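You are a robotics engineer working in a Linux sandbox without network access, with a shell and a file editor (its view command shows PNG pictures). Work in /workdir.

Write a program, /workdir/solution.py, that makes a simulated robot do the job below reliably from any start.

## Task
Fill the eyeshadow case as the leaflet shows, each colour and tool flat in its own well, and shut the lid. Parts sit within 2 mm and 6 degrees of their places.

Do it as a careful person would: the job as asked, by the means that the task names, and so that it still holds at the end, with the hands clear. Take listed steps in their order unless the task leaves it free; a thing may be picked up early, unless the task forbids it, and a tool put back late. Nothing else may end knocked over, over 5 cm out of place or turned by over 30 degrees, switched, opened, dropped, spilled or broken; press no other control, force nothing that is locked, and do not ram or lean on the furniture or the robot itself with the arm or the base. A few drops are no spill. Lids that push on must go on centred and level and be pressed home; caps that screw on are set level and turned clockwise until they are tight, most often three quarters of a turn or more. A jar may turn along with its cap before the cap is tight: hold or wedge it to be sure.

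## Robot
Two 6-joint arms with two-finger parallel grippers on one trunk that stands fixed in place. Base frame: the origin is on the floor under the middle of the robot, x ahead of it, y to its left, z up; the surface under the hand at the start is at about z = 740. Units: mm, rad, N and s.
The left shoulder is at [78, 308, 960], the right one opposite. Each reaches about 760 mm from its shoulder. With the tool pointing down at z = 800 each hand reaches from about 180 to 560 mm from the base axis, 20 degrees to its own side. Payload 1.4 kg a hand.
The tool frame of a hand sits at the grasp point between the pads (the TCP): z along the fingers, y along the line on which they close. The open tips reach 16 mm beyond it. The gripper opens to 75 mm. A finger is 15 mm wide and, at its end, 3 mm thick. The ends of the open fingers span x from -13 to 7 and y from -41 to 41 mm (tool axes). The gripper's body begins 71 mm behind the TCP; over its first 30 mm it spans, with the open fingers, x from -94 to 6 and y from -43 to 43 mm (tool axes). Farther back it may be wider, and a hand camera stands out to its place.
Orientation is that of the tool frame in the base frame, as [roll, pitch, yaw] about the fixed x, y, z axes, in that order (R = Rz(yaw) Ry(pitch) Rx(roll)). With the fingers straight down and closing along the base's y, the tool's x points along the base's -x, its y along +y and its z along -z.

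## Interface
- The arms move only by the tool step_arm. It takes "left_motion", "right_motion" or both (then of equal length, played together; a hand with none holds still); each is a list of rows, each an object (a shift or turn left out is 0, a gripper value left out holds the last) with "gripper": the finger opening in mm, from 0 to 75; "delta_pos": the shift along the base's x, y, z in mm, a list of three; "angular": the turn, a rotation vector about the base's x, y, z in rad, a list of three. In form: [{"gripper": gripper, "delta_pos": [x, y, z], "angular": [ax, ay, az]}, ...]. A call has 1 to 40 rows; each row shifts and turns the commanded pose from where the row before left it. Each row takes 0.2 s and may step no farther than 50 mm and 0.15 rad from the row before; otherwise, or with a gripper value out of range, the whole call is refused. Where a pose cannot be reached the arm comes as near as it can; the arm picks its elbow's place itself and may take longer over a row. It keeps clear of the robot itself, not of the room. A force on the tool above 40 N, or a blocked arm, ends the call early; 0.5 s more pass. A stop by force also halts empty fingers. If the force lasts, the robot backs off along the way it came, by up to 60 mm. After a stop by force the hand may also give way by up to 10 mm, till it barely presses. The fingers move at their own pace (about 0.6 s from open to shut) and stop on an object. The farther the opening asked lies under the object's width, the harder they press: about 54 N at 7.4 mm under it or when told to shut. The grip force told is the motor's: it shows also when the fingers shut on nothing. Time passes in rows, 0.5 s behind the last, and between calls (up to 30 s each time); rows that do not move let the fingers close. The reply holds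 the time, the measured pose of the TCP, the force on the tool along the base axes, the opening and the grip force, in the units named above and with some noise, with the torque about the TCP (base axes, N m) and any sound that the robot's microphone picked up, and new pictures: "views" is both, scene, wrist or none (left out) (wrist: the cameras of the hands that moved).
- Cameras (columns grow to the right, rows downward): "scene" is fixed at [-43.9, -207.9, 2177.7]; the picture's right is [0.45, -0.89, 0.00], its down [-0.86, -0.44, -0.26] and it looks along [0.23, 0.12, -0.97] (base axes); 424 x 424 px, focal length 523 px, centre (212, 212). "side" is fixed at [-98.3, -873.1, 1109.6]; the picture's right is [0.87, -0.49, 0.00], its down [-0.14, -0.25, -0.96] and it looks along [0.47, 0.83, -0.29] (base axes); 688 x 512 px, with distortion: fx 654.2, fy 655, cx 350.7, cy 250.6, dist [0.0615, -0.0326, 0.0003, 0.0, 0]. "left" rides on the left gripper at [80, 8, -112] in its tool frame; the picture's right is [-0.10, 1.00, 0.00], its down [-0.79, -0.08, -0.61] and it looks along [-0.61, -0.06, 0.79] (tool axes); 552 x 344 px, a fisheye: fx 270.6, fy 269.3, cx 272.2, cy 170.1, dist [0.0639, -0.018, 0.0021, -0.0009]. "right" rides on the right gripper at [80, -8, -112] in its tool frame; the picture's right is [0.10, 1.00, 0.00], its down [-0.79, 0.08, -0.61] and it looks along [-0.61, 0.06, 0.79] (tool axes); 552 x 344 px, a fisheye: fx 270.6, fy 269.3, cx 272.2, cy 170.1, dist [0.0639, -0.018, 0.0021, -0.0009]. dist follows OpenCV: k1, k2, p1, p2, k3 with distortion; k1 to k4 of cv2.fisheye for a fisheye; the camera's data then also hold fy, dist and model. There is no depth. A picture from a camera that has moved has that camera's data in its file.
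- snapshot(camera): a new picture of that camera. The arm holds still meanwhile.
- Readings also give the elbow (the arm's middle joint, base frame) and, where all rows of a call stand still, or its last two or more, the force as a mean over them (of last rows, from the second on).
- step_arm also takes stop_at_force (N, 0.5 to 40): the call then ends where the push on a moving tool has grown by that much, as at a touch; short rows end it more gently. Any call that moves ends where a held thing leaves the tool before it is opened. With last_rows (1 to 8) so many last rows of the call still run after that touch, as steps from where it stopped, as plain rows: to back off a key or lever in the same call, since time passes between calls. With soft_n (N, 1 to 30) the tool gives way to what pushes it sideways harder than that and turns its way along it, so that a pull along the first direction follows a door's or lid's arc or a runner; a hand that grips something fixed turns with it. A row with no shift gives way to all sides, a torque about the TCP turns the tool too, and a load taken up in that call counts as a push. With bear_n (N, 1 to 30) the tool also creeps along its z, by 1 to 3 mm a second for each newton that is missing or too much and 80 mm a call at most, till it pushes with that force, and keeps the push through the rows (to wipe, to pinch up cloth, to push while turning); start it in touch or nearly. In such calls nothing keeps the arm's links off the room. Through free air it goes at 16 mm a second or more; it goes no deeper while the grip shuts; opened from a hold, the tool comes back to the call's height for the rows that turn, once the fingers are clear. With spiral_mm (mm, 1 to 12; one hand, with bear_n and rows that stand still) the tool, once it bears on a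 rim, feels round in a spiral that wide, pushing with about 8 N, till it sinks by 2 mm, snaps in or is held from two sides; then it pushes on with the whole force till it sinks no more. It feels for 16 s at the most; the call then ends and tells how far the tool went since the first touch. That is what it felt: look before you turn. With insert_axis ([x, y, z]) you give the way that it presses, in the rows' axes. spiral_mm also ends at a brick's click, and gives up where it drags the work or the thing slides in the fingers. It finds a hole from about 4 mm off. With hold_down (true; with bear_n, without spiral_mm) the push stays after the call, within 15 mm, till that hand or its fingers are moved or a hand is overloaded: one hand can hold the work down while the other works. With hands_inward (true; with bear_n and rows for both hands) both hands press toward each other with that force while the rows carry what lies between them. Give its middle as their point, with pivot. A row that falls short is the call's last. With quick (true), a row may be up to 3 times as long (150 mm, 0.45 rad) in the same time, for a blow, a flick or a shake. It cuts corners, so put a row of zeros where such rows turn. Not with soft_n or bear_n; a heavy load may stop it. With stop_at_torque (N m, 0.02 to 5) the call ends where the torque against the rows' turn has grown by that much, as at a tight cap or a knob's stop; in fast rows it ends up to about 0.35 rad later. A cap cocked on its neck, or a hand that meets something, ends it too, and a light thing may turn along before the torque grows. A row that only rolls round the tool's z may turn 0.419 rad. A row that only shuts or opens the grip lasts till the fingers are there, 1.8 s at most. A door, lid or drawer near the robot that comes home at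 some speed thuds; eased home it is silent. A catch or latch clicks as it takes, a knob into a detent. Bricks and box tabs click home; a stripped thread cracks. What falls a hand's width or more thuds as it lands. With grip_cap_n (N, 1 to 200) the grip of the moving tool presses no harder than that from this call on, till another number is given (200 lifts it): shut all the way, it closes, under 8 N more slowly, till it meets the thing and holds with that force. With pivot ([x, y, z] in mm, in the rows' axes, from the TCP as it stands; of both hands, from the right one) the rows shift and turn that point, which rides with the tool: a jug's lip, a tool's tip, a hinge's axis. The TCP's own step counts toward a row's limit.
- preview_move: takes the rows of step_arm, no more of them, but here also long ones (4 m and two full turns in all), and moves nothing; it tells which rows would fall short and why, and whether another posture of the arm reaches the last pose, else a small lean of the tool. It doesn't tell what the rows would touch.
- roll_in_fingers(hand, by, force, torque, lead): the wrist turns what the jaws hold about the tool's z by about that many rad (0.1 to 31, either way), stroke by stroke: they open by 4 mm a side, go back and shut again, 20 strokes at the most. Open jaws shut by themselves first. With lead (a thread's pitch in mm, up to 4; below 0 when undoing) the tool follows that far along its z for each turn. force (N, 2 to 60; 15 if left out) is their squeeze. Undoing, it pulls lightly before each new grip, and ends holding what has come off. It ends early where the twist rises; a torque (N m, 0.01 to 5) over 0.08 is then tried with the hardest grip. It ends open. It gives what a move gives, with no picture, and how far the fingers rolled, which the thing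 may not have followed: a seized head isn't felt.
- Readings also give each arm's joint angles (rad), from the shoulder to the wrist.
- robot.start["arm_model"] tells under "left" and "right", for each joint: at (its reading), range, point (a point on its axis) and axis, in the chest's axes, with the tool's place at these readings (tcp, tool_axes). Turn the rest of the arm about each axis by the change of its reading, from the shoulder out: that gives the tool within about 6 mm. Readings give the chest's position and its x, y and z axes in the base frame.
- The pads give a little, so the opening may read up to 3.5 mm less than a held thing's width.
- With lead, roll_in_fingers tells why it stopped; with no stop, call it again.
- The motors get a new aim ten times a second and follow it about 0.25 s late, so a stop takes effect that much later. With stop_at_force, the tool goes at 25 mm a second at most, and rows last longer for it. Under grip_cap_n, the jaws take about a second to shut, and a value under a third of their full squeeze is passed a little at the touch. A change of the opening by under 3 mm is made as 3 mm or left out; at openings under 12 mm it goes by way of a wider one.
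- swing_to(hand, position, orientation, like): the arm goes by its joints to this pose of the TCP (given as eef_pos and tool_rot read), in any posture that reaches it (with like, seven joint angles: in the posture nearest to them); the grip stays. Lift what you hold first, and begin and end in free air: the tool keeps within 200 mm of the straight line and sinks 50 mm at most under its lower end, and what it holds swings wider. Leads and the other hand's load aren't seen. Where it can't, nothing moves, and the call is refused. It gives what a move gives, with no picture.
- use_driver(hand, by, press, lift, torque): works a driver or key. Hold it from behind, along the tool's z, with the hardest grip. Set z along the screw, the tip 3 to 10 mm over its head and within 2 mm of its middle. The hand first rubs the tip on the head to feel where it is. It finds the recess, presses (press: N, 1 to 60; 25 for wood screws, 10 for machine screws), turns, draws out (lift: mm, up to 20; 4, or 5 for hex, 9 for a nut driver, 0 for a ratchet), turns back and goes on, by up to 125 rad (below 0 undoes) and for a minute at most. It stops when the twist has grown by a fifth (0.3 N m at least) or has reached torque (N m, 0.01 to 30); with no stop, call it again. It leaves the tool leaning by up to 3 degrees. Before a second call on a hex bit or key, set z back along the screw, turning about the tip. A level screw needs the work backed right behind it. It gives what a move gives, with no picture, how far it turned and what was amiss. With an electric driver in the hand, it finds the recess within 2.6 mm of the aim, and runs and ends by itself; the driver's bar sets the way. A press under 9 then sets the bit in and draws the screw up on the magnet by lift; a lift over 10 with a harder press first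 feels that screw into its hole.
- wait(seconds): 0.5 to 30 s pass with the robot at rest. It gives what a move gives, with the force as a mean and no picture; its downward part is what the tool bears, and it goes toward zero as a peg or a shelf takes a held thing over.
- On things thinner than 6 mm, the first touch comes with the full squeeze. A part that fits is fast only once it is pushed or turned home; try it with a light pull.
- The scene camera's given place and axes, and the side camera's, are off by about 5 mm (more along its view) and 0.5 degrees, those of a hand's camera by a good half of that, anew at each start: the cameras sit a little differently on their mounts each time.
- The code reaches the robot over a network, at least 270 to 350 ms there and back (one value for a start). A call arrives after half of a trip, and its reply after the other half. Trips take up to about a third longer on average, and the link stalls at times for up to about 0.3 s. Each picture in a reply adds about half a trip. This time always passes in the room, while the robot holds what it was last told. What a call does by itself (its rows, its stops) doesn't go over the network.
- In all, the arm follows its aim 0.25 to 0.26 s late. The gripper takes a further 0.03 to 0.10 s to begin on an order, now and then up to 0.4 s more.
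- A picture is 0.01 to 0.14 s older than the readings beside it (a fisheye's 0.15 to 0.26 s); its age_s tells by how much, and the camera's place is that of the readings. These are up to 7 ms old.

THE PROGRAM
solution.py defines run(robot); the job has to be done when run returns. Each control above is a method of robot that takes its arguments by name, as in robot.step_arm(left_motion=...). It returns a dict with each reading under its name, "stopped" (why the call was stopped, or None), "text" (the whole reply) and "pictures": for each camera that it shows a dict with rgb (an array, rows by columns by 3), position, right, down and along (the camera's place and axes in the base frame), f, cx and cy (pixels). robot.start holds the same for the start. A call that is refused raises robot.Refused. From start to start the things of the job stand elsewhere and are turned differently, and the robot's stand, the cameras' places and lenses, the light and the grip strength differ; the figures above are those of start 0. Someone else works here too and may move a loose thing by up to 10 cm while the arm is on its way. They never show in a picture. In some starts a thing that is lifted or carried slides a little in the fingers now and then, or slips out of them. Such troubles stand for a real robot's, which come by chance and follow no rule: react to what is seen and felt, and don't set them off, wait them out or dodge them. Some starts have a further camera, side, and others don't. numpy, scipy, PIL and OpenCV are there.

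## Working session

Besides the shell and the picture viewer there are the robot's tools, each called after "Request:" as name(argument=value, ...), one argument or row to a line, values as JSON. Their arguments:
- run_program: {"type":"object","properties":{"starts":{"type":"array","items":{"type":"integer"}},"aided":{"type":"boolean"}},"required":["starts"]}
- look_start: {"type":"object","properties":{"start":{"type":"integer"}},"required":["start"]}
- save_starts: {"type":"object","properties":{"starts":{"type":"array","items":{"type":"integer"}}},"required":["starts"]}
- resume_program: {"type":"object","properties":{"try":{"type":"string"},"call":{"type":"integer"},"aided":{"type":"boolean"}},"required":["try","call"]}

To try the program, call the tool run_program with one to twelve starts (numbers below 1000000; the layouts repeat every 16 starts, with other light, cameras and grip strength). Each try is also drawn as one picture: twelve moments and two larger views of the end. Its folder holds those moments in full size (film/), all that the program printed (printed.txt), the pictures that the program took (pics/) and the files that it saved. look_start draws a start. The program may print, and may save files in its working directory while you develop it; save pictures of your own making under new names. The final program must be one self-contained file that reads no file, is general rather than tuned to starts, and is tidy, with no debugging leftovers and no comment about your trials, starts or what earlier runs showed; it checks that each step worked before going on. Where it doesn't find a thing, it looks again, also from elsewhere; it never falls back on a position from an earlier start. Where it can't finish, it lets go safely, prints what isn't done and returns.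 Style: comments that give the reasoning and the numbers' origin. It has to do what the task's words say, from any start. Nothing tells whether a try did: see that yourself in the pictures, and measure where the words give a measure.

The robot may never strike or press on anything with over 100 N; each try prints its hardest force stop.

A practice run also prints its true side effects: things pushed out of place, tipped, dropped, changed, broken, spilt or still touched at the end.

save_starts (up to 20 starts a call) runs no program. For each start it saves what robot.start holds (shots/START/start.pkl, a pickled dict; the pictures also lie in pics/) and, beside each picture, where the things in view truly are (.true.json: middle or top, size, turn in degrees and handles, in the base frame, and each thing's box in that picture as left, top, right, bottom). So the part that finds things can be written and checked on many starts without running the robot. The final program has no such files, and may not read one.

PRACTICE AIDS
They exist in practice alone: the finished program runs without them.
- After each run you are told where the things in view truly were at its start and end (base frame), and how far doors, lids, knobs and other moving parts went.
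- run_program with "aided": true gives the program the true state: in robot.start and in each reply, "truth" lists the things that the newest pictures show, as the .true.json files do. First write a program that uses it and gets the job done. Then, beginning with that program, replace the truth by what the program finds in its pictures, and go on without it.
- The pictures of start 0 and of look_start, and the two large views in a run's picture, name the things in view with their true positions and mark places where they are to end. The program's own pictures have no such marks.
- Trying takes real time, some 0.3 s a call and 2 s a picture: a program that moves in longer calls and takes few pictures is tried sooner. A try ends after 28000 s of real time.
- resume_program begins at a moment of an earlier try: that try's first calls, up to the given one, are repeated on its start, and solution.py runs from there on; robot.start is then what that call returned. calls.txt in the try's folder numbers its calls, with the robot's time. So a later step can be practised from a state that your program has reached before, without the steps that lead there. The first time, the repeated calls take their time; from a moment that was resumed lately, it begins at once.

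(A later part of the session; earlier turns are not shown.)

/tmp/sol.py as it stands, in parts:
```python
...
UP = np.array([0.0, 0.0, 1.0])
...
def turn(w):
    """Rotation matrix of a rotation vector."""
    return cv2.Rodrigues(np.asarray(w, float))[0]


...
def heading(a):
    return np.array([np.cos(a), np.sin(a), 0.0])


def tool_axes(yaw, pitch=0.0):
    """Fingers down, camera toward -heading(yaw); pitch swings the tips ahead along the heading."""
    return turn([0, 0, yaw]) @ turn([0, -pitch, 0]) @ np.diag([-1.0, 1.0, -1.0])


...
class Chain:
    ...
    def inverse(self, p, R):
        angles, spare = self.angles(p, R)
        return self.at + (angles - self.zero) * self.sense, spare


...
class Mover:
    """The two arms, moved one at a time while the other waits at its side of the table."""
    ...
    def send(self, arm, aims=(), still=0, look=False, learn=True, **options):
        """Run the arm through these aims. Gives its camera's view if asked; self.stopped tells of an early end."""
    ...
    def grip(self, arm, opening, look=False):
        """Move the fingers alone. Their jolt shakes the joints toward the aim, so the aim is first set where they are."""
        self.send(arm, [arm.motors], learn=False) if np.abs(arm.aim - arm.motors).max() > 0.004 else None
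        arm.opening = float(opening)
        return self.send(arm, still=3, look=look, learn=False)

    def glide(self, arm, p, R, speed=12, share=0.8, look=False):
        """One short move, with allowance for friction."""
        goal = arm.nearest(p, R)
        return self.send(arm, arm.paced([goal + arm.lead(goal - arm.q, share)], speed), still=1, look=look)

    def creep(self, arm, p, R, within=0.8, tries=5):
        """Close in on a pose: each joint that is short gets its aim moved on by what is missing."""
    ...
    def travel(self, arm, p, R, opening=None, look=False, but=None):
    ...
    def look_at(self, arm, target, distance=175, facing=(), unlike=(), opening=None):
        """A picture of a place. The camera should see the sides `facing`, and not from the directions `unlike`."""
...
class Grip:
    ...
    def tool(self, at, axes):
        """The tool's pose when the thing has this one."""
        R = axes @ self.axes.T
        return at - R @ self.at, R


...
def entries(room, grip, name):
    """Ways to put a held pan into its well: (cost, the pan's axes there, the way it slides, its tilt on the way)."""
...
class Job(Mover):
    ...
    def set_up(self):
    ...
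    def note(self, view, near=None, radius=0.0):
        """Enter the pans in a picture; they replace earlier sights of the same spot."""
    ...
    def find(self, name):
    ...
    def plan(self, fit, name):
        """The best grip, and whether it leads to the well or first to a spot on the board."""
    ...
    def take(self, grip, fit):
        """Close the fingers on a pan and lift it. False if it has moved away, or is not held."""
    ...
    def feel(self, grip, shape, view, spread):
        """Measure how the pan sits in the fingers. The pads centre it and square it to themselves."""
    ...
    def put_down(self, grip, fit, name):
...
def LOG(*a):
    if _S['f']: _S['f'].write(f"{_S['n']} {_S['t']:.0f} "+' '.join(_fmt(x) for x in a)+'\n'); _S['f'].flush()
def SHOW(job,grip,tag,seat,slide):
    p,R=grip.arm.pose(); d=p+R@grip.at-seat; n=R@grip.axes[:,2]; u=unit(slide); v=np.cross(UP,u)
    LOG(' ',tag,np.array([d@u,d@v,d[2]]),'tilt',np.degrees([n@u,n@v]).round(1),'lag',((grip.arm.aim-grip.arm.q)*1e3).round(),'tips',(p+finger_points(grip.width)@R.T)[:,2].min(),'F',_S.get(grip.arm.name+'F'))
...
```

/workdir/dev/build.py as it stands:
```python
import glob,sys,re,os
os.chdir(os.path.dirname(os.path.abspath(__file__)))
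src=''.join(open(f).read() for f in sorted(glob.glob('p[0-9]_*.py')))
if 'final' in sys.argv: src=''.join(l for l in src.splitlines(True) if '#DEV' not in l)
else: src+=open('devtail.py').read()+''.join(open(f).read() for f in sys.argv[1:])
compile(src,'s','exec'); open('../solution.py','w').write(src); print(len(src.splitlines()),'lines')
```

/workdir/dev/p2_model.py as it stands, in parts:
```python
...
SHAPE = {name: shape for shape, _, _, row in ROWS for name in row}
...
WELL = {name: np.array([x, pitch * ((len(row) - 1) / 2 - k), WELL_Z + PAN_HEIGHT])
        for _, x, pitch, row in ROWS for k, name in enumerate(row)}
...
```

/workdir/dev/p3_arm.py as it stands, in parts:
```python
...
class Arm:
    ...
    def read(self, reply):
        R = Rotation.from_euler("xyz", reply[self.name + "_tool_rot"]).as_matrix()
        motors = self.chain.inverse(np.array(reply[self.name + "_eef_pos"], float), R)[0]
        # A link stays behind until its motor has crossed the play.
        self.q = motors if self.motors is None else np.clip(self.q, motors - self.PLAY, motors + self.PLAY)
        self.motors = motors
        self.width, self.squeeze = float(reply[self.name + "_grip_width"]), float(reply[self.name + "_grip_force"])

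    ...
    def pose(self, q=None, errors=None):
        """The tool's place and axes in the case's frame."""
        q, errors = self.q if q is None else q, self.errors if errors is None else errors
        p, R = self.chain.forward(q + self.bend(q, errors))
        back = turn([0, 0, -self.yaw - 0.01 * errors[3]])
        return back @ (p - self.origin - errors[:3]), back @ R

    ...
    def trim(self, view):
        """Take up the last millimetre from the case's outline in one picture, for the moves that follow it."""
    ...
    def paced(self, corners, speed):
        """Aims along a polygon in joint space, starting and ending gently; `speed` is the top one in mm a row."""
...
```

```bash
cd /workdir && grep -v " note " runs/006_start0/log.txt | grep -v " creep " | cut -c1-170 | awk '/found white/{f=1} f' | sed -n 1,110p; grep -E "DONE|found" runs/006_start0/log.txt | cut -c1-30 | tr '\n' ';' | cut -c1-2500; tail -3 runs/006_start0/log.txt | cut -c1-200
```

```text
531 1115 found white [ 17.76 185.69   1.33] [ 0. -0.  1.] -7.60 True off [ 5.81 79.94 -3.87] 1.82 [1.4  1.39 1.39]
531 1115 plan white 0.13 left (0 0) 0.09 True
532 1119 take [ 17.76 185.69   1.33] [ 0.9   0.06 -1.06] [-0.07 -0.26  0.  ] 1.00
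541 1132 closed 25.70 31.80 [-0.01 -0.29  0.65]
541 1132 held [-0.35  0.02  9.93] [-0.02 -0.   -1.  ] moved [ 1.21 -0.36 -0.05] [0.44 1.1  0.  ] grow -0.01 1.00
544 1139 trim [-0.36 -0.48  0.78]
544 1139 held [-0.04 -0.08  9.6 ] [ 0.05 -0.02 -1.  ] moved [-0.33  0.18  0.27] [-1.89 -3.51  0.02] grow 0.01 0.96
549 1146   dip [-2.14 -0.12  3.3 ] tilt [9.3 0. ] lag [ -6.  21. -18.  -4.  -9. -10.] tips 1.16 F [-4.  3.  0.]
550 1148   slide [-1.81 -0.08  3.41] tilt [9.7 0. ] lag [ -6. -13.  16.  -9.  -9. -10.] tips 1.23 F [ 3. -4.  1.]
551 1150   level [-5.54 -0.24  5.62] tilt [ 1.4 -0.1] lag [-5. 23. 11.  4. -7. -6.] tips 4.04 F [0. 0. 3.]
552 1152 held [0.02 0.12 9.45] [ 0.03 -0.03 -1.  ] moved [0.04 0.13 0.15] [ 1.67 -0.31  0.  ] grow 0.01 1.00
552 1152   seen [-6.29 -0.46  4.46] tilt [0.5 0.4] lag [-5. 20. 15.  0. -7. -6.] tips 2.71 F [-4.  3.  3.]
554 1158 trim [-0.38 -0.47  0.35]
554 1158 held [ 0.12 -0.04  9.31] [ 0.03 -0.02 -1.  ] moved [-0.12 -0.04  0.13] [1.05 0.39 0.02] grow 0.01 1.00
559 1165   dip [-2.25  0.07  2.97] tilt [9.1 0.2] lag [  5.  14.  -3. -18. -12.   6.] tips 0.50 F [-5.  4.  1.]
560 1167   slide [-0.41  1.12  2.98] tilt [ 9.3 -0.2] lag [  8. -17.  18. -15. -12.  10.] tips 0.37 F [ 5. -3.  0.]
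561 1169   level [0.57 5.67 4.48] tilt [ 0.4 -1.3] lag [-11.  31. -10.  12.   3. -10.] tips 2.22 F [-5.  2.  3.]
562 1170 held [ 0.08 -0.11  9.24] [ 0.02 -0.05 -1.  ] moved [ 0.04 -0.1   0.08] [ 2.58  0.73 -0.  ] grow 0.00 1.00
562 1170   seen [0.38 6.44 4.6 ] tilt [-0.2  0.2] lag [-11.  30.  -9.  12.   3. -10.] tips 2.25 F [-4.  3.  3.]
562 1170 put down [ 26.   180.     2.16] [-0.05 -0.02  1.  ]
570 1185 after white [12.16 75.17 -3.82] -7.60 True 0.00 ((-7.60 True 15) (-7.60 False 21))
571 1190 found white [ 23.91 180.43   1.36] [ 0.01 -0.    1.  ] -7.60 True off [11.96 74.68 -3.84] 1.91 [1.34 1.33 1.32]
571 1190 plan white 0.14 left (0 0) 0.10 True
572 1194 take [ 23.91 180.43   1.36] [ 0.14  1.27 -1.  ] [-0.1  -0.35 -0.  ] 0.98
581 1207 closed 25.50 32.50 [-0.14  0.78  1.07]
581 1207 held [ 0.44 -0.05  9.49] [-0.03 -0.01 -1.  ] moved [ 0.91 -0.35 -0.03] [0.82 1.43 0.  ] grow -0.00 1.00
584 1215 trim [-0.26 -0.56  0.69]
584 1215 held [ 0.48 -0.16  9.46] [ 0.03  0.01 -1.  ] moved [-0.14 -0.09  0.02] [-2.69 -2.42 -0.01] grow 0.00 1.00
589 1222   dip [-1.7   0.68  2.61] tilt [ 9.3 -0. ] lag [ 3. 21. -3. -2. 10.  6.] tips 0.46 F [-2.  2.  1.]
590 1224   slide [-1.7   0.55  3.12] tilt [9.6 0.1] lag [  2. -20.  20. -13.   8.  -1.] tips 0.92 F [ 4. -2. -0.]
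591 1225   level [-3.51  0.64  4.66] tilt [1.1 0. ] lag [  0.  26.   4.   4. -10. -12.] tips 3.14 F [-8.  6.  2.]
592 1227 held [ 0.54 -0.09  9.5 ] [ 0.01  0.01 -1.  ] moved [-0.11 -0.03 -0.04] [ 0.26  1.1  -0.  ] grow -0.00 0.92
592 1227   seen [-4.62  0.51  3.45] tilt [ 0.2 -0.2] lag [  0.  26.   4.   5. -10. -11.] tips 2.00 F [-4.  5.  3.]
594 1232 trim [-0.52 -0.72 -0.11]
594 1232 held [ 0.32 -0.22  9.58] [ 0.04  0.   -1.  ] moved [ 0.13 -0.29 -0.05] [-0.56 -1.39 -0.  ] grow -0.00 0.96
597 1237   dip [-2.55  0.    1.81] tilt [9.1 0.1] lag [ -8.  13.  10. -10. -12.   3.] tips -0.09 F [-3.  0.  1.]
598 1238   slide [0.27 0.19 2.3 ] tilt [ 9.6 -0.4] lag [  8. -12.   2.  -2.  -8.   4.] tips 0.27 F [ 4. -3. -1.]
599 1240   level [-1.8   3.69  4.03] tilt [ 0.8 -0.6] lag [-12.  26.  -2.   6.  -5. -10.] tips 2.52 F [-4.  2.  2.]
600 1242 held [ 0.45 -0.08  9.62] [ 0.02  0.01 -1.  ] moved [-0.15 -0.03 -0.03] [ 0.02  1.26 -0.  ] grow -0.00 0.88
600 1242   seen [-2.3   3.94  3.84] tilt [-0.3 -1.1] lag [-12.  26.  -2.   6.  -5. -10.] tips 2.35 F [-3.  2.  2.]
602 1247 trim [0.64 0.14 0.24]
602 1247 held [ 0.55 -0.07  9.45] [ 0.03  0.01 -1.  ] moved [-0.12 -0.08  0.15] [-0.61 -0.8  -0.01] grow 0.01 1.00
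605 1252   dip [-2.36 -0.44  3.38] tilt [ 9.2 -0.1] lag [ 1. 20.  4. -7. -9. -6.] tips 1.19 F [ 0. -0.  1.]
606 1254   slide [-0.95  0.99  3.14] tilt [ 9.4 -0.3] lag [ 10. -13.  16. -11.  -9.   5.] tips 1.00 F [ 4. -2. -1.]
607 1256   level [0.26 4.47 4.16] tilt [ 0.6 -1. ] lag [-12.  33. -19.  17.  -4. -12.] tips 2.59 F [-5.  4.  2.]
608 1257 held [ 0.62 -0.06  9.4 ] [ 0.02  0.01 -1.  ] moved [-0.07 -0.06  0.05] [-0.66  0.42 -0.  ] grow 0.00 0.96
608 1257   seen [0.93 5.91 4.37] tilt [ 0.2 -1.1] lag [-12.  33. -18.  16.  -4. -12.] tips 2.73 F [-5.  3.  2.]
612 1265 after white [-3.4  -0.66  7.34] -3.80 False 1.05 ((-3.80 False 15) (0.00 False 17))
614 1273 found white [  8.86 103.76   7.18] [0.03 0.29 0.96] -3.80 False off [-3.09 -1.99  1.98] 1.72 [1.29 1.27 1.26]
614 1273 plan white 5.72 left (0 -15) 1.58 False
615 1279 take [  8.86 103.76   7.18] [3.75 3.36 7.86] [-2.07  0.39 -0.06] 0.98
624 1292 closed 21.40 0.00 [0.4  0.82 0.14]
629 1308 found white [  8.94 103.6    7.14] [0.03 0.29 0.96] -3.80 False off [-3.01 -2.15  1.94] 1.67 [1.3  1.28 1.27]
629 1308 plan white 5.75 left (0 -15) 1.63 False
630 1314 take [  8.94 103.6    7.14] [3.48 3.29 7.96] [-2.09  0.36 -0.05] 0.98
638 1325 closed 21.40 0.10 [-0.02 -0.21  0.47]
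643 1341 found white [  9.09 102.86   9.11] [0.04 0.3  0.95] -3.80 False off [-2.86 -2.89  3.91] 1.89 [1.22 1.22 1.21]
643 1341 plan white 4.20 left (0 -15) 0.14 False
644 1347 take [  9.09 102.86   9.11] [3.47 4.66 6.73] [-1.69  0.29 -0.03] 1.00
654 1361 closed 21.40 0.00 [-1.3   1.76 -0.44]
660 1379 found white [  8.72 103.62   7.47] [0.03 0.3  0.95] -3.80 False off [-3.23 -2.13  2.27] 1.43 [1.3  1.28 1.27]
660 1379 plan white 5.24 left (0 -15) 1.13 False
661 1384 take [  8.72 103.62   7.47] [3.89 3.45 7.71] [-2.06  0.38 -0.06] 0.96
670 1397 closed 21.40 0.10 [0.66 1.22 0.67]
675 1413 found white [  8.64 103.64   7.42] [0.03 0.29 0.95] -3.80 False off [-3.31 -2.11  2.22] 2.04 [1.3  1.29 1.28]
675 1413 plan white 5.18 left (0 -15) 1.06 False
676 1418 take [  8.64 103.64   7.42] [3.98 3.54 7.79] [-2.1   0.42 -0.05] 1.00
684 1430 closed 21.90 0.10 [ 1.92 -2.16  3.88]
689 1445 found yellow [194.2  192.36   1.37] [-0. -0.  1.] -7.60 True off [182.25 128.91  -3.83] 2.07 [1.31 1.08 0.2 ]
689 1445 plan yellow 2.01 left (0 27) 1.06 True
690 1450 take [194.2  192.36   1.37] [ 2.46 -0.62 -1.88] [-0.    0.02 -0.  ] 1.00
699 1463 closed 25.50 31.70 [-0.55  0.05 -0.65]
699 1463 held [ 4.7  -0.34 11.44] [-0.47  0.   -0.88] moved [-0.85 -0.01 -0.1 ] [ 0.16  1.1  -0.  ] grow 0.00 1.00
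702 1471 trim [ 0.24 -1.09  2.1 ]
702 1471 held [ 4.61 -0.56 11.35] [-0.47 -0.01 -0.88] moved [-0.39 -0.41  0.13] [ 0.39 -0.73  0.02] grow 0.00 0.86
705 1476   dip [-3.46  0.89  2.42] tilt [ 9.1 -0.2] lag [  3.  10.  19. -20.  14.   2.] tips 2.66 F [1. 1. 2.]
706 1478   slide [-1.93  0.8   2.46] tilt [9.6 0.2] lag [ -0. -24.  23. -17.   8.  -9.] tips 2.82 F [ 1. -2. -2.]
707 1479   level [-1.81  0.47  1.93] tilt [0.5 0.2] lag [-11.  18.  -0.   3.   6.  -8.] tips 2.10 F [-3.  3.  2.]
708 1481 held [ 4.93 -0.71 11.15] [-0.45 -0.02 -0.89] moved [-0.77 -0.23  0.02] [ 0.03 -1.64  0.  ] grow 0.00 0.93
708 1481   seen [-1.16  0.75  1.32] tilt [1.6 0.5] lag [-11.  18.  -0.   3.   6.  -8.] tips 1.45 F [-4.  3.  2.]
712 1488 after yellow [-0.13  0.23 -0.01] -3.80 True 0.00 ((-3.80 True 5) (-3.80 False 7))
712 1488 DONE yellow
713 1493 found orange [-85.64 246.83   1.38] [ 0. -0.  1.] -7.60 True off [-97.59 225.68  -3.82] 3.77 [1.26 0.61 0.18]
713 1493 plan orange 0.93 left (0 14) 0.59 True
714 1498 take [-85.64 246.83   1.38] [ 0.39  1.5  -2.53] [-0.11 -0.02 -0.  ] 1.00
721 1509 closed 25.50 32.10 [-0.45 -0.39 -0.03]
721 1509 held [ 3.46 -0.22 11.3 ] [-0.27 -0.01 -0.96] moved [ 0.43 -0.54 -0.22] [1.4  0.81 0.  ] grow -0.01 1.00
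724 1517 trim [ 0.2  -0.56  0.56]
724 1517 held [ 3.63 -0.5  11.26] [-0.26 -0.04 -0.96] moved [-0.49 -0.21 -0.02] [ 1.39 -2.21  0.06] grow 0.00 0.97
729 1524   dip [-5.8   0.82  4.58] tilt [ 9.5 -0. ] lag [  4.   5.   6. -19.  13.  -2.] tips 3.65 F [-3.  4. -1.]
730 1526   slide [-6.23  0.83  5.  ] tilt [10.4 -0. ] lag [  2. -23.  36.  -8.  14.  -1.] tips 4.07 F [ 4. -4. -1.]
731 1528   level [-5.45  0.51  4.97] tilt [ 1.5 -0.1] lag [ 1. 18.  2. 13. 14. -1.] tips 4.13 F [-5.  4.  2.]
732 1529 held [ 3.71 -0.57 11.33] [-0.25 -0.04 -0.97] moved [-0.46 -0.33 -0.07] [ 0.91 -2.12  0.01] grow -0.00 0.89
732 1529   seen [-5.2   0.96  4.59] tilt [ 2.1 -0.3] lag [ 1. 18.  3. 12. 12. -1.] tips 3.87 F [-4.  4.  1.]
734 1534 trim [-0.88 -0.09 -0.29]
734 1534 held [ 3.53 -0.48 11.61] [-0.25 -0.04 -0.97] moved [ 0.01 -0.55 -0.16] [ 2.15 -1.19  0.06] grow -0.01 0.93
738 1540   dip [-1.98  0.49  2.4 ] tilt [ 9.2 -0.2] lag [ 1. 11. 12. -9. -6.  3.] tips 1.75 F [-2.  2.  2.]
739 1541   slide [-2.38  0.72  3.45] tilt [ 9.7 -0.2] lag [  5. -24.  28. -12.  12.   2.] tips 2.77 F [ 2. -3. -0.]
740 1543   level [-6.16  2.53  4.53] tilt [ 1.3 -0.6] lag [-10.  10.  16.   5.  -8. -14.] tips 3.89 F [-5.  4.  1.]
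741 1544 held [ 3.21 -0.3  11.7 ] [-0.26 -0.01 -0.96] moved [ 0.15 -0.42  0.02] [ 1.03  0.56 -0.  ] grow -0.00 0.83
741 1544   seen [-6.75  2.34  4.13] tilt [ 0.4 -2.5] lag [-10.  10.  15.   6.  -8. -14.] tips 3.47 F [-2.  1.  2.]
743 1551 trim [0.84 1.61 0.19]
743 1551 held [ 3.53 -0.54 11.49] [-0.25 -0.04 -0.97] moved [-0.64  0.15  0.06] [ 0.08 -2.3   0.05] grow 0.00 0.89
748 1558   dip [-2.37  0.66  3.57] tilt [ 9.3 -0.1] lag [ -6.  15.  13. -13.  -5.   3.] tips 2.91 F [1. 0. 4.]
749 1560   slide [-1.98 -0.7   4.25] tilt [9.9 0.2] lag [-10. -20.  23. -11.  -2.  -9.] tips 3.67 F [ 4. -3. -1.]
750 1561   level [-3.64 -5.09  4.95] tilt [1.4 0.7] lag [ 9. 24. -7. 18. 11.  8.] tips 4.66 F [-4.  5.  2.]
751 1563 held [ 3.61 -0.55 11.51] [-0.24 -0.04 -0.97] moved [-0.54 -0.14 -0.03] [ 0.43 -2.03  0.01] grow -0.00 0.93
751 1563   seen [-3.7  -4.78  4.53] tilt [1.8 0.6] lag [ 9. 23. -6. 18. 10.  8.] tips 4.28 F [-4.  5.  1.]
755 1571 after orange [ 3.81 -1.53  3.78] -3.80 False 0.32 ((-3.80 False 5) (-3.80 False 6))
755 1571 after yellow [-0.25 43.08 -0.04] -3.80 True 0.01 ((-3.80 True 9) (-3.80 False 9))
32 134 found pearl [-101.93 -3;52 175 found pearl [  -5.64 -1;86 281 found rose [ -39.64 -24;122 351 found rose [ -66.56 -2;152 407 found rose [ -71.25 -2;177 457 found rose [ -70.02 -2;212 523 found rose [ -68.63 -2;238 575 found rose [ -70.34 -2;265 627 found rose [ -69.02 -2;283 661 found bronze [  57.92 ;329 743 found bronze [ 52.85 -;370 818 found bronze [ 53.84 -;412 894 found bronze [ 54.36 -;440 948 found bronze [  -1.84 ;461 986 found bronze [   1.57 ;508 1070 found bronze [ 53.44 ;531 1115 found white [ 17.76 1;571 1190 found white [ 23.91 1;614 1273 found white [  8.86 1;629 1308 found white [  8.94 1;643 1341 found white [  9.09 1;660 1379 found white [  8.72 1;675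 1413 found white [  8.64 1;689 1445 found yellow [194.2  ;712 1488 DONE yellow;713 1493 found orange [-85.64 ;758 1585 found orange [18.95 1;773 1618 found orange [ -66.44;818 1702 DONE orange;820 1712 found red [ 83.36 243;860 1795 found red [ 21.53 -28;885 1847 found red [  9.76 -23;906 1887 found red [ -75.79 -1;927 1926 found red [ -76.51 -1;953 1978 found red [ 12.82 -22;976 2023 found red [ 12.77 -20;976 2023 DONE red;978 2033 found pink [ 67.21 32;1018 2112 found pink [-85.26 2;1045 2168 DONE pink;1047 2177 found purple [193.17;1093 2266 found purple [  20.0;1117 2313 found purple [   9.4;1133 2346 found purple [ -78.7;1155 2388 found purple [ -78.1;1175 2426 found purple [ -71.9;1195 2465 found purple [ -70.7;1217 2512 found green [ 81.31 ;1238 2555 found green [ 72.46 ;1260 2596 DONE green;1262 2602 found teal [-29.92 2;1304 2689 found teal [-26.27  ;1325 2738 found teal [-24.31 1;1351 2793 found teal [-28.77  ;1374 2844 found teal [-23.2  1;1415 2929 found teal [-28.96  ;1436 2977 found teal [-22.35 1;1478 3055 found blue [-104.87 ;1498 3094 found blue [-69.24 2;
Refused: row 1 steps farther than a row can; nothing moved

1507 3109 END cpu 119.00
```

View /workdir/runs/006_start0/pics/104_right.png

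```text
The path /workdir/runs/006_start0/pics/104_right.png does not exist. Please provide a valid path.
```

```bash
cd /workdir && python3 -c "
import pickle
r=pickle.load(open('runs/006_start0/rec.pkl','rb'))
for k,v in list(r['truth'].items())[:30]: print(v)
print(r['origin'],r['yaw'])
"; ls runs/006_start0/pics | wc -l; ls runs/006_start0/pics | sed -n 30,60p | tr '\n' ' '; sed -n 95,106p runs/006_start0/calls.txt | cut -c1-300
```

```text
{'name': 'white eyeshadow pan', 'centre': [402.0, -4.0, 760.0], 'size': [27.0, 27.0, 9.0], 'yaw': -87.0, 'tilt': 0, 'foot_top_z': [756.0, 765.0]}
{'name': 'yellow eyeshadow pan', 'centre': [402.0, -47.0, 760.0], 'size': [27.0, 27.0, 9.0], 'yaw': 60.0, 'tilt': 0, 'foot_top_z': [756.0, 765.0]}
{'name': 'orange eyeshadow pan', 'centre': [402.0, -89.0, 760.0], 'size': [27.0, 27.0, 9.0], 'yaw': -35.0, 'tilt': 0, 'foot_top_z': [756.0, 765.0]}
{'name': 'red eyeshadow pan', 'centre': [402.0, -130.0, 760.0], 'size': [27.0, 27.0, 9.0], 'yaw': -125.0, 'tilt': 0, 'foot_top_z': [756.0, 765.0]}
{'name': 'pink eyeshadow pan', 'centre': [402.0, -173.0, 760.0], 'size': [27.0, 27.0, 9.0], 'yaw': 141.0, 'tilt': 0, 'foot_top_z': [756.0, 765.0]}
{'name': 'purple eyeshadow pan', 'centre': [324.0, -289.0, 756.0], 'size': [27.0, 27.0, 9.0], 'yaw': -2.0, 'tilt': 0, 'foot_top_z': [752.0, 761.0]}
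{'name': 'green eyeshadow pan', 'centre': [359.0, -5.0, 760.0], 'size': [27.0, 27.0, 9.0], 'yaw': 26.0, 'tilt': 0, 'foot_top_z': [756.0, 765.0]}
{'name': 'teal eyeshadow pan', 'centre': [363.0, -48.0, 764.0], 'size': [27.0, 27.0, 9.0], 'yaw': -93.0, 'tilt': 16, 'foot_top_z': [755.0, 772.0]}
{'name': 'blue eyeshadow pan', 'centre': [323.0, 187.0, 756.0], 'size': [27.0, 27.0, 9.0], 'yaw': 102.0, 'tilt': 0, 'foot_top_z': [752.0, 761.0]}
{'name': 'grey eyeshadow pan', 'centre': [548.0, 154.0, 756.0], 'size': [27.0, 27.0, 9.0], 'yaw': 86.0, 'tilt': 0, 'foot_top_z': [752.0, 761.0]}
{'name': 'brown eyeshadow pan', 'centre': [268.0, 28.0, 750.0], 'size': [27.0, 27.0, 9.0], 'yaw': 13.0, 'tilt': 31, 'foot_top_z': [738.0, 762.0]}
{'name': 'black eyeshadow pan', 'centre': [409.0, 170.0, 756.0], 'size': [27.0, 27.0, 9.0], 'yaw': -106.0, 'tilt': 0, 'foot_top_z': [752.0, 761.0]}
{'name': 'deep pearl pan', 'centre': [394.0, -289.0, 756.0], 'size': [49.0, 28.0, 9.0], 'yaw': 2.0, 'tilt': 0, 'foot_top_z': [752.0, 761.0]}
{'name': 'deep champagne pan', 'centre': [357.0, -460.0, 752.0], 'size': [49.0, 28.0, 9.0], 'yaw': 166.0, 'tilt': 26, 'foot_top_z': [739.0, 765.0]}
{'name': 'deep rose pan', 'centre': [321.0, -362.0, 756.0], 'size': [49.0, 28.0, 9.0], 'yaw': -14.0, 'tilt': 0, 'foot_top_z': [752.0, 761.0]}
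{'name': 'deep bronze pan', 'centre': [388.0, -385.0, 756.0], 'size': [49.0, 28.0, 9.0], 'yaw': 165.0, 'tilt': 0, 'foot_top_z': [752.0, 761.0]}
[ 386.  -112.   759.6] 0.0
762
021_left.png 023_left.json 023_left.png 024_left.json 024_left.png 028_right.json 028_right.png 030_right.json 030_right.png 032_right.json 032_right.png 033_right.json 033_right.png 035_right.json 035_right.png 036_right.json 036_right.png 038_right.json 038_right.png 040_right.json 040_right.png 041_right.json 041_right.png 043_right.json 043_right.png 045_right.json 045_right.png 046_right.json 046_right.png 048_right.json 048_right.png 95 298.2 s step_arm
96 300.7 s step_arm
97 304.8 s step_arm
98 307.1 s step_arm
99 308.6 s step_arm
100 309.8 s step_arm
101 311.6 s step_arm
102 313.5 s step_arm
103 315.3 s step_arm
104 316.6 s step_arm
105 318.8 s step_arm
106 320.8 s step_arm
```

```bash
cd /workdir && grep " creep " runs/006_start0/log.txt | cut -c1-120 | sed -n 1,40p
```

```text
35 143 creep 1 [-0.45  1.19 -0.14] [ 0.51  0.56 -0.31]
39 148 creep 4 [ 0.31  0.18 -0.13] [-0.07 -0.03  0.34]
47 163 creep 2 [ 0.46  1.19 -0.06] [ 0.32  0.04 -0.18]
55 185 creep 1 [-1.43  0.02  0.42] [0.03 0.25 0.06]
57 188 creep 2 [-0.74 -0.08  0.24] [-0.03  0.15  0.02]
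64 203 creep 2 [0.3  0.15 0.75] [ 0.02  0.24 -0.16]
71 216 creep 1 [ 0.71 -0.05 -0.78] [ 0.18 -0.18  0.18]
90 291 creep 1 [-1.65 -0.13  0.14] [-0.03 -0.13 -0.15]
93 295 creep 3 [-0.23  0.37  0.1 ] [-0.02 -0.05 -0.23]
100 310 creep 2 [0.89 0.01 0.39] [ 0.1  -0.09  0.25]
109 325 creep 3 [0.58 0.44 0.46] [ 0.19 -0.09  0.15]
117 339 creep 2 [-0.09  0.55  0.02] [ 0.01 -0.21  0.08]
126 360 creep 1 [-2.41 -1.28 -0.2 ] [-0.53  0.49 -0.04]
131 366 creep 4 [ 1.69 -1.11  0.04] [-0.38 -0.18 -0.03]
140 382 creep 3 [1.6  0.59 0.12] [ 0.36 -0.21 -0.23]
147 396 creep 1 [-0.69 -0.14  0.1 ] [-0.14  0.22 -0.09]
155 415 creep 1 [ 1.13  0.33 -0.44] [ 0.28 -0.09 -0.09]
156 416 creep 1 [0.46 0.01 0.61] [-0.   -0.04 -0.  ]
164 431 creep 3 [0.24 0.22 0.61] [ 0.11  0.03 -0.08]
172 445 creep 2 [0.95 0.35 0.68] [-0.08 -0.12  0.37]
180 465 creep 1 [ 0.22 -1.13  0.35] [-0.28  0.04  0.01]
181 466 creep 1 [-0.62  0.05 -0.19] [ 0.03  0.15 -0.25]
190 482 creep 3 [0.78 0.43 1.51] [ 0.14 -0.05  0.01]
200 498 creep 3 [1.53 0.09 0.34] [-0.04 -0.22  0.15]
207 512 creep 1 [-0.23  0.31 -0.09] [ 0.21 -0.    0.08]
215 531 creep 1 [-1.18 -0.42  0.5 ] [-0.11 -0.01 -0.05]
217 534 creep 2 [ 0.32 -0.3  -0.02] [-0.11 -0.02  0.02]
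226 550 creep 3 [-0.23 -0.6  -0.36] [-0.04 -0.11  0.28]
233 563 creep 1 [-0.54  0.07 -0.54] [ 0.19 -0.   -0.11]
242 584 creep 1 [-0.5   0.1   0.84] [ 0.12 -0.    0.05]
244 586 creep 2 [0.71 0.1  0.01] [ 0.18 -0.01  0.05]
253 602 creep 3 [-0.85 -0.79  0.26] [-0.25  0.16  0.27]
260 616 creep 1 [ 0.68  0.17 -0.05] [ 0.14 -0.01 -0.09]
269 636 creep 1 [ 1.74 -0.22  0.63] [-0.14 -0.09  0.1 ]
272 640 creep 3 [0.13 0.29 0.53] [ 0.06 -0.27 -0.16]
278 650 creep 1 [ 0.75 -0.33  1.18] [ 0.04 -0.02 -0.1 ]
287 669 creep 1 [ 0.47 -0.77  1.96] [-0.09 -0.36 -0.19]
292 676 creep 4 [-0.85  0.86 -0.01] [ 0.07  0.16 -0.26]
300 691 creep 3 [-0.16 -0.67 -0.14] [-0.19 -0.17  0.17]
310 707 creep 3 [-2.34 -0.08 -1.9 ] [0.1  0.25 0.05]
```

```bash
cd /workdir && python3 -c "
import pickle,os
r=pickle.load(open('runs/006_start0/rec.pkl','rb'))
print([v['call'] for v in r['views']][:40])
print(sorted(int(f.split('_')[0]) for f in os.listdir('runs/006_start0/pics') if f.endswith('png'))[:45])
"
cat > dev/e_step.py <<'E'

def experiment(robot):
    m=Mover(robot); arm=m.arms[1]
    out=[]
    for p,yaw in (([420,-150,800],0.3),([300,-330,800],-0.2)):
        q=arm.chain.inverse(np.array(p,float),tool_axes(yaw))[0]
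        m.send(arm,arm.paced([q],40),still=3)
        # single joints, small steps
        for js,step,n in (([3,4],0.002,22),([1,0],0.002,22),([2,5],0.002,22)):
            for sg,k in ((1,n//2+2),(-1,n+2),(1,n//2)):
                for i in range(k):
                    a=arm.aim.copy(); a[js]+=sg*step
                    m.send(arm,[a],learn=False)
                    out.append((js,arm.aim.copy(),arm.motors.copy()))
    _pk.dump(out,open('steps.pkl','wb'))
E
python3 dev/build.py e_step.py
```

```text
[4, 6, 7, 8, 9, 10, 11, 12, 13, 14, 15, 16, 18, 20, 21, 22, 23, 24, 25, 26, 27, 28, 29, 30, 31, 32, 33, 41, 51, 52, 53, 59, 62, 68, 75, 76, 77, 78, 79, 80]
[0, 0, 0, 0, 4, 5, 8, 9, 11, 12, 14, 16, 18, 19, 21, 23, 24, 28, 30, 32, 33, 35, 36, 38, 40, 41, 43, 45, 46, 48, 49, 51, 60, 73, 74, 75, 82, 86, 93, 101, 102, 103, 105, 106, 107]
1466 lines
```

Request:
run_program(
  starts=[0],
  aided=true,
)

```text
start 0: the program ran to its end; ended at 309 s after 290 calls; force stops 0; side effects: none; picture: runs/007_start0/film.png
truly, at the start (base frame, mm): white eyeshadow pan middle [409.0, 74.0, 756.0], turned -85.0 degrees; yellow eyeshadow pan middle [584.0, 82.0, 756.0], turned 83.0 degrees; orange eyeshadow pan middle [306.0, 136.0, 756.0], turned -116.0 degrees; red eyeshadow pan middle [473.0, 132.0, 756.0], turned -11.0 degrees; pink eyeshadow pan middle [459.0, 210.0, 756.0], turned -121.0 degrees; purple eyeshadow pan middle [583.0, 199.0, 756.0], turned 98.0 degrees; green eyeshadow pan middle [473.0, 74.0, 756.0], turned 26.0 degrees; teal eyeshadow pan middle [361.0, 93.0, 756.0], turned 172.0 degrees; blue eyeshadow pan middle [288.0, 212.0, 756.0], turned 119.0 degrees; grey eyeshadow pan middle [548.0, 154.0, 756.0], turned 86.0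 degrees; brown eyeshadow pan middle [271.0, 28.0, 751.0], turned 13.0 degrees; black eyeshadow pan middle [409.0, 170.0, 756.0], turned -106.0 degrees; deep pearl pan middle [290.0, -457.0, 754.0], turned 44.0 degrees; deep champagne pan middle [358.0, -453.0, 755.0], turned 158.0 degrees; deep rose pan middle [351.0, -350.0, 756.0], turned 84.0 degrees; deep bronze pan middle [447.0, -443.0, 756.0], turned -169.0 degrees
truly, at the end (base frame, mm): white eyeshadow pan middle [409.0, 74.0, 756.0], turned -85.0 degrees; yellow eyeshadow pan middle [584.0, 82.0, 756.0], turned 83.0 degrees; orange eyeshadow pan middle [306.0, 136.0, 756.0], turned -116.0 degrees; red eyeshadow pan middle [473.0, 132.0, 756.0], turned -11.0 degrees; pink eyeshadow pan middle [459.0, 210.0, 756.0], turned -121.0 degrees; purple eyeshadow pan middle [583.0, 199.0, 756.0], turned 98.0 degrees; green eyeshadow pan middle [473.0, 74.0, 756.0], turned 26.0 degrees; teal eyeshadow pan middle [361.0, 93.0, 756.0], turned 172.0 degrees; blue eyeshadow pan middle [288.0, 212.0, 756.0], turned 119.0 degrees; grey eyeshadow pan middle [548.0, 154.0, 756.0], turned 86.0 degrees; brown eyeshadow pan middle [271.0, 28.0, 751.0], turned 13.0 degrees; black eyeshadow pan middle [409.0, 170.0, 756.0], turned -106.0 degrees; deep pearl pan middle [290.0, -457.0, 754.0], turned 44.0 degrees; deep champagne pan middle [358.0, -453.0, 755.0], turned 158.0 degrees; deep rose pan middle [351.0, -350.0, 756.0], turned 84.0 degrees; deep bronze pan middle [447.0, -443.0, 756.0], turned -169.0 degrees
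```

```bash
cd /workdir && python3 -c "
import pickle,numpy as np
np.set_printoptions(suppress=True,precision=1,linewidth=250)
o=pickle.load(open('runs/007_start0/steps.pkl','rb'))
for b in range(6):
    blk=o[b*48:(b+1)*48]; js=blk[0][0]
    A=np.array([x[1] for x in blk])*1e3; Q=np.array([x[2] for x in blk])*1e3
    for j in js:
        print('j',j+1,'dq',' '.join('%.1f'%x for x in np.diff(Q[:,j])))
        print('    lag',' '.join('%.0f'%x for x in (A-Q)[1:,j]))
"; python3 - <<'E'
import json,os
d='/workdir/runs/006_start0/pics/'
print(open(d+'101_right.json').read()[:600])
E
```

```text
j 4 dq 0.8 -0.1 0.4 3.6 1.4 -0.1 1.4 -2.0 0.3 3.0 -1.0 -0.1 0.0 2.7 -2.7 2.7 -2.3 -0.1 0.1 4.6 -5.0 -2.7 -1.1 1.9 -1.8 3.3 -10.0 -0.7 0.2 -3.9 -0.3 -1.8 -9.1 0.6 0.0 -4.2 3.3 -0.3 -0.6 2.6 -2.4 0.5 -0.4 1.3 1.3 -2.7 2.4
    lag -3 -1 1 -1 -0 2 2 6 8 7 10 12 10 6 6 2 2 -0 -2 -9 -6 -5 -6 -10 -10 -15 -7 -9 -11 -9 -11 -11 -4 -6 -8 -6 -7 -5 -2 -3 1 3 5 6 7 12 11
j 5 dq -0.0 0.0 0.0 5.4 -2.2 0.0 3.7 0.2 2.0 -0.2 1.0 -0.0 0.0 -0.2 0.2 -0.2 0.2 -0.0 -0.0 0.6 -1.6 -3.8 -0.0 -0.2 0.2 -1.2 -3.2 -0.0 -0.0 -8.7 0.0 1.1 -3.5 -0.2 0.0 -10.7 3.7 -1.9 0.0 1.8 -1.8 0.0 2.9 1.0 2.8 0.1 -0.2
    lag 1 3 5 1 5 7 6 8 8 10 11 13 11 9 7 5 3 1 -1 -4 -4 -3 -5 -6 -9 -9 -8 -10 -12 -5 -7 -11 -9 -11 -13 -4 -6 -2 0 0 4 6 5 6 5 7 9
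j 2 dq -1.1 0.6 1.3 1.0 1.1 4.0 -0.9 4.8 -0.3 0.1 -0.8 1.0 -0.1 1.6 -1.9 -0.2 0.3 0.0 0.3 0.5 -2.0 0.3 0.3 -1.5 0.8 -1.7 2.0 -0.7 -0.6 0.3 -0.8 -0.2 -1.7 -0.8 -1.2 1.3 -0.4 -0.3 0.7 -1.1 0.1 0.1 -1.0 1.4 0.2 0.1 -0.1
    lag 9 11 11 12 13 11 14 11 14 16 18 19 18 14 14 12 10 8 5 3 3 1 -2 -2 -5 -5 -9 -11 -12 -14 -15 -17 -18 -19 -19 -23 -20 -18 -17 -14 -12 -10 -7 -6 -5 -3 -1
j 1 dq 0.4 0.1 1.6 1.1 1.5 4.8 2.7 -0.5 2.0 1.3 0.8 4.7 0.1 -1.8 -3.2 -0.3 0.2 -0.3 -0.9 -0.8 -3.0 -0.6 -0.2 -3.7 -0.4 -5.0 -0.3 -3.4 -1.2 -1.2 -2.7 -2.5 -6.4 0.5 -2.3 -1.6 0.2 0.5 0.3 1.8 2.3 0.7 0.3 1.0 3.8 0.2 3.7
    lag 3 5 5 6 6 4 3 5 5 6 7 5 3 2 3 2 -1 -2 -3 -5 -4 -5 -7 -5 -7 -4 -5 -4 -5 -5 -5 -4 0 -2 -2 -2 -1 1 2 3 2 4 5 6 5 6 5
j 3 dq -0.7 1.3 4.2 0.9 -0.7 -1.0 1.2 0.7 2.9 4.3 3.3 6.3 -0.1 -2.8 -2.4 0.8 -2.0 1.2 -0.1 1.2 -1.2 -5.8 -0.9 1.5 -8.9 3.2 -7.5 0.4 -0.5 -3.2 -2.8 0.3 -8.7 0.9 0.6 -1.6 -1.1 -0.3 -1.9 0.0 8.1 -0.7 1.6 2.9 0.3 -0.2 0.1
    lag 4 5 3 4 6 9 10 12 11 8 7 3 1 2 2 -1 -1 -4 -6 -9 -10 -6 -7 -11 -4 -9 -4 -6 -7 -6 -5 -8 -1 -4 -7 -7 -4 -2 2 4 -2 1 1 0 2 4 6
j 6 dq -0.2 0.2 0.2 0.5 4.9 -0.1 0.2 2.6 0.1 1.8 4.6 2.3 0.2 -1.2 0.6 0.8 -0.9 -0.3 -1.3 0.8 -0.8 -0.2 0.1 -8.9 1.1 -0.7 0.2 -8.9 -0.4 0.1 -0.3 -6.6 -0.1 0.0 0.9 -4.8 0.3 0.3 -0.4 0.0 1.3 -1.8 1.0 -0.2 5.3 0.2 0.0
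    lag 6 7 9 11 8 10 12 11 13 13 11 10 8 7 5 2 1 -1 -2 -4 -6 -7 -10 -3 -6 -7 -9 -2 -4 -6 -8 -3 -5 -7 -10 -7 -5 -4 -1 1 1 5 6 8 5 7 9
j 4 dq -3.5 2.7 -1.9 -0.1 1.3 -0.2 7.2 0.3 0.6 -0.9 0.0 7.9 0.6 -1.2 0.2 -3.2 0.8 -0.2 0.0 -2.1 0.4 0.1 -0.5 -2.7 -5.6 0.2 -0.3 -1.1 -0.0 -9.1 -0.4 0.1 0.0 -6.1 0.3 -0.0 0.4 -4.5 -0.3 0.1 0.0 1.5 0.6 0.0 3.8 -1.5 1.4
    lag -0 -1 3 5 6 8 3 5 6 9 11 5 3 2 -0 1 -2 -4 -6 -6 -8 -10 -12 -11 -8 -10 -11 -12 -14 -7 -9 -11 -13 -9 -11 -13 -12 -5 -3 -1 1 2 3 5 3 7 7
j 5 dq 0.3 -0.1 3.1 0.0 -0.1 0.0 4.7 0.0 -0.0 7.0 0.0 -0.5 -0.0 0.1 -1.0 0.1 0.0 -0.0 0.0 -3.8 -0.0 -0.0 -4.0 0.1 -5.5 -0.0 -0.0 -1.9 -0.0 -6.6 -0.0 -2.0 0.0 -7.7 2.0 -2.0 -0.0 0.3 2.0 0.0 0.0 -0.1 -0.0 0.0 6.9 -1.9 0.8
    lag -1 1 0 2 4 6 4 6 8 3 5 7 5 3 2 -0 -2 -4 -6 -4 -6 -8 -6 -8 -5 -7 -9 -9 -11 -6 -8 -8 -10 -5 -9 -9 -7 -5 -5 -3 -1 1 3 5 0 4 5
j 2 dq -0.2 -0.4 0.8 0.8 -1.1 0.5 -0.1 0.2 0.7 -0.3 2.4 2.8 3.6 -0.0 0.1 1.0 -1.1 -0.7 0.2 -0.3 0.1 -1.1 -0.8 -1.5 1.8 -1.4 1.0 -0.5 -1.1 -3.1 -0.3 -4.7 -1.2 -0.6 -1.5 -10.3 0.3 1.2 -0.4 -0.1 0.1 0.3 0.2 1.3 -0.1 0.8 -1.9
    lag -2 1 2 3 6 8 10 11 13 15 15 14 8 6 4 1 0 -1 -3 -5 -7 -8 -9 -10 -13 -14 -17 -19 -19 -18 -20 -17 -18 -20 -20 -12 -10 -9 -7 -5 -3 -1 1 1 3 5 9
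j 1 dq 2.1 1.6 -0.1 0.7 6.9 0.4 0.3 1.4 2.1 -0.0 -0.1 0.5 0.3 0.3 0.3 -0.1 -1.5 0.1 -3.3 -0.0 -3.7 -0.4 -0.0 -1.0 -3.0 0.1 -3.2 -1.6 -0.8 -1.9 -3.7 -2.1 -4.1 -0.1 -2.6 -4.9 5.0 -1.1 1.0 1.0 1.7 1.4 0.3 0.7 1.0 1.5 2.7
    lag 2 2 4 5 0 2 4 4 4 6 8 10 7 5 3 1 0 -2 -0 -2 -1 -2 -4 -5 -4 -6 -5 -6 -7 -7 -5 -5 -3 -5 -4 -1 -4 -1 -0 1 1 1 3 5 5 6 5
j 3 dq 1.9 -1.5 0.2 1.7 6.2 3.9 5.0 -0.0 -0.3 1.3 4.8 0.8 -0.1 0.2 -0.1 -1.0 -1.1 0.5 -5.9 -1.2 -0.9 -1.3 0.0 -6.3 1.3 -5.7 -0.3 -1.6 -0.7 -3.3 -6.8 0.3 -2.1 0.0 -2.5 -1.2 -1.0 1.6 -0.4 -0.7 1.2 -0.7 2.1 1.5 4.3 -0.7 2.6
    lag 2 5 7 8 3 1 -1 1 3 4 1 2 -0 -2 -4 -5 -6 -9 -5 -5 -7 -7 -9 -5 -8 -5 -6 -7 -8 -7 -2 -4 -4 -6 -5 -6 -3 -3 -0 2 3 6 6 6 4 7 6
j 6 dq -0.2 2.1 0.5 0.7 0.3 3.0 -0.6 6.0 0.0 0.3 -1.0 2.1 0.2 -0.5 0.4 1.3 -0.3 -1.3 -0.0 -1.0 -0.6 0.1 0.0 0.7 -6.8 -0.3 0.2 -1.9 -5.1 0.2 -1.6 1.3 -9.1 -0.6 -2.1 0.8 -0.6 0.2 0.0 -0.8 -0.4 1.1 -0.1 2.3 1.4 0.1 1.3
    lag 4 4 5 7 8 7 10 6 8 9 12 12 10 9 6 3 1 1 -1 -2 -4 -6 -8 -11 -6 -8 -10 -10 -7 -9 -9 -13 -6 -7 -7 -10 -7 -5 -3 -1 2 3 5 5 5 7 8
{"position": [333.8, -282.6, 930.3], "right": [-0.086, 0.9947, -0.0567], "down": [0.7803, 0.1027, 0.6169], "along": [0.6195, 0.0087, -0.785], "f": 270.6, "cx": 272.2, "cy": 170.1, "fy": 269.3, "dist": [0.0639, -0.018, 0.0021, -0.0009], "model": "fisheye", "age_s": 0.21}
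```

```bash
cd /workdir
cat > dev/e_spiral.py <<'E'

def experiment(robot):
    j=Job(robot); j.set_up()
    rng=np.random.default_rng(1)
    for name,wells in (('rose',['rose','bronze','champagne']),('green',['green','teal','yellow','white','orange'])):
      try:
        for _ in range(4):
            fit=j.find(name); grip,direct=j.plan(fit,name)
            if not j.take(grip,fit): continue
            if direct: break
            j.note(j.look_at(grip.arm,(pl:=j.put_down(grip,fit,name)),opening=45),pl,40)
        arm,shape=grip.arm,SHAPE[name]
        arm.opening=grip.width-10
        for k in range(6):
            w=wells[k%len(wells)]; seat=WELL[w]
            ways=entries(j.room,grip,w)
            if not ways: LOG('no ways'); continue
            axes=ways[0][1]
            j.travel(arm,*grip.tool(seat+22*UP,axes),but=seat)
            view=j.glide(arm,*grip.tool(seat+9*UP,axes),look=True)
            arm.trim(view); j.feel(grip,shape,view,1.0)
            a=rng.uniform(0,6.28); off=heading(a)*[0,1.5,2.5][k%3]
            j.creep(arm,*grip.tool(seat+off+5.5*UP,axes),1.0,4)
            SHOW(j,grip,'hover',seat,np.array([1.,0,0]))
            down=turn([0,0,0])@-UP
            rows=[{"gripper":arm.opening}]*3
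            r=robot.step_arm(**{arm.name+'_motion':rows},bear_n=[3,6][k//3],spiral_mm=5,insert_axis=[0,0,-1])
            for e in j.arms: e.read(r)
            LOG('TEXT',r['stopped'],'|',[l for l in r['text'].split('\n') if not l.startswith(('left_','right_','chest','time'))])
            arm.aim=arm.motors.copy()
            SHOW(j,grip,'spiral',seat,np.array([1.,0,0]))
            r=robot.snapshot(camera=arm.name); view=arm.view(r['pictures'][arm.name]); arm.trim(view); j.feel(grip,shape,view,1.0)
            SHOW(j,grip,'seen',seat,np.array([1.,0,0]))
            p,R=arm.pose()
            j.glide(arm,p+15*UP,R)
            LOG('lift', arm.pose()[0]-p, (arm.aim-arm.q)*1e3)
        j.put_down(grip,fit,name)
      except Stuck as e: LOG('stuck',e)
E
python3 dev/build.py e_spiral.py
```

```text
1489 lines
```

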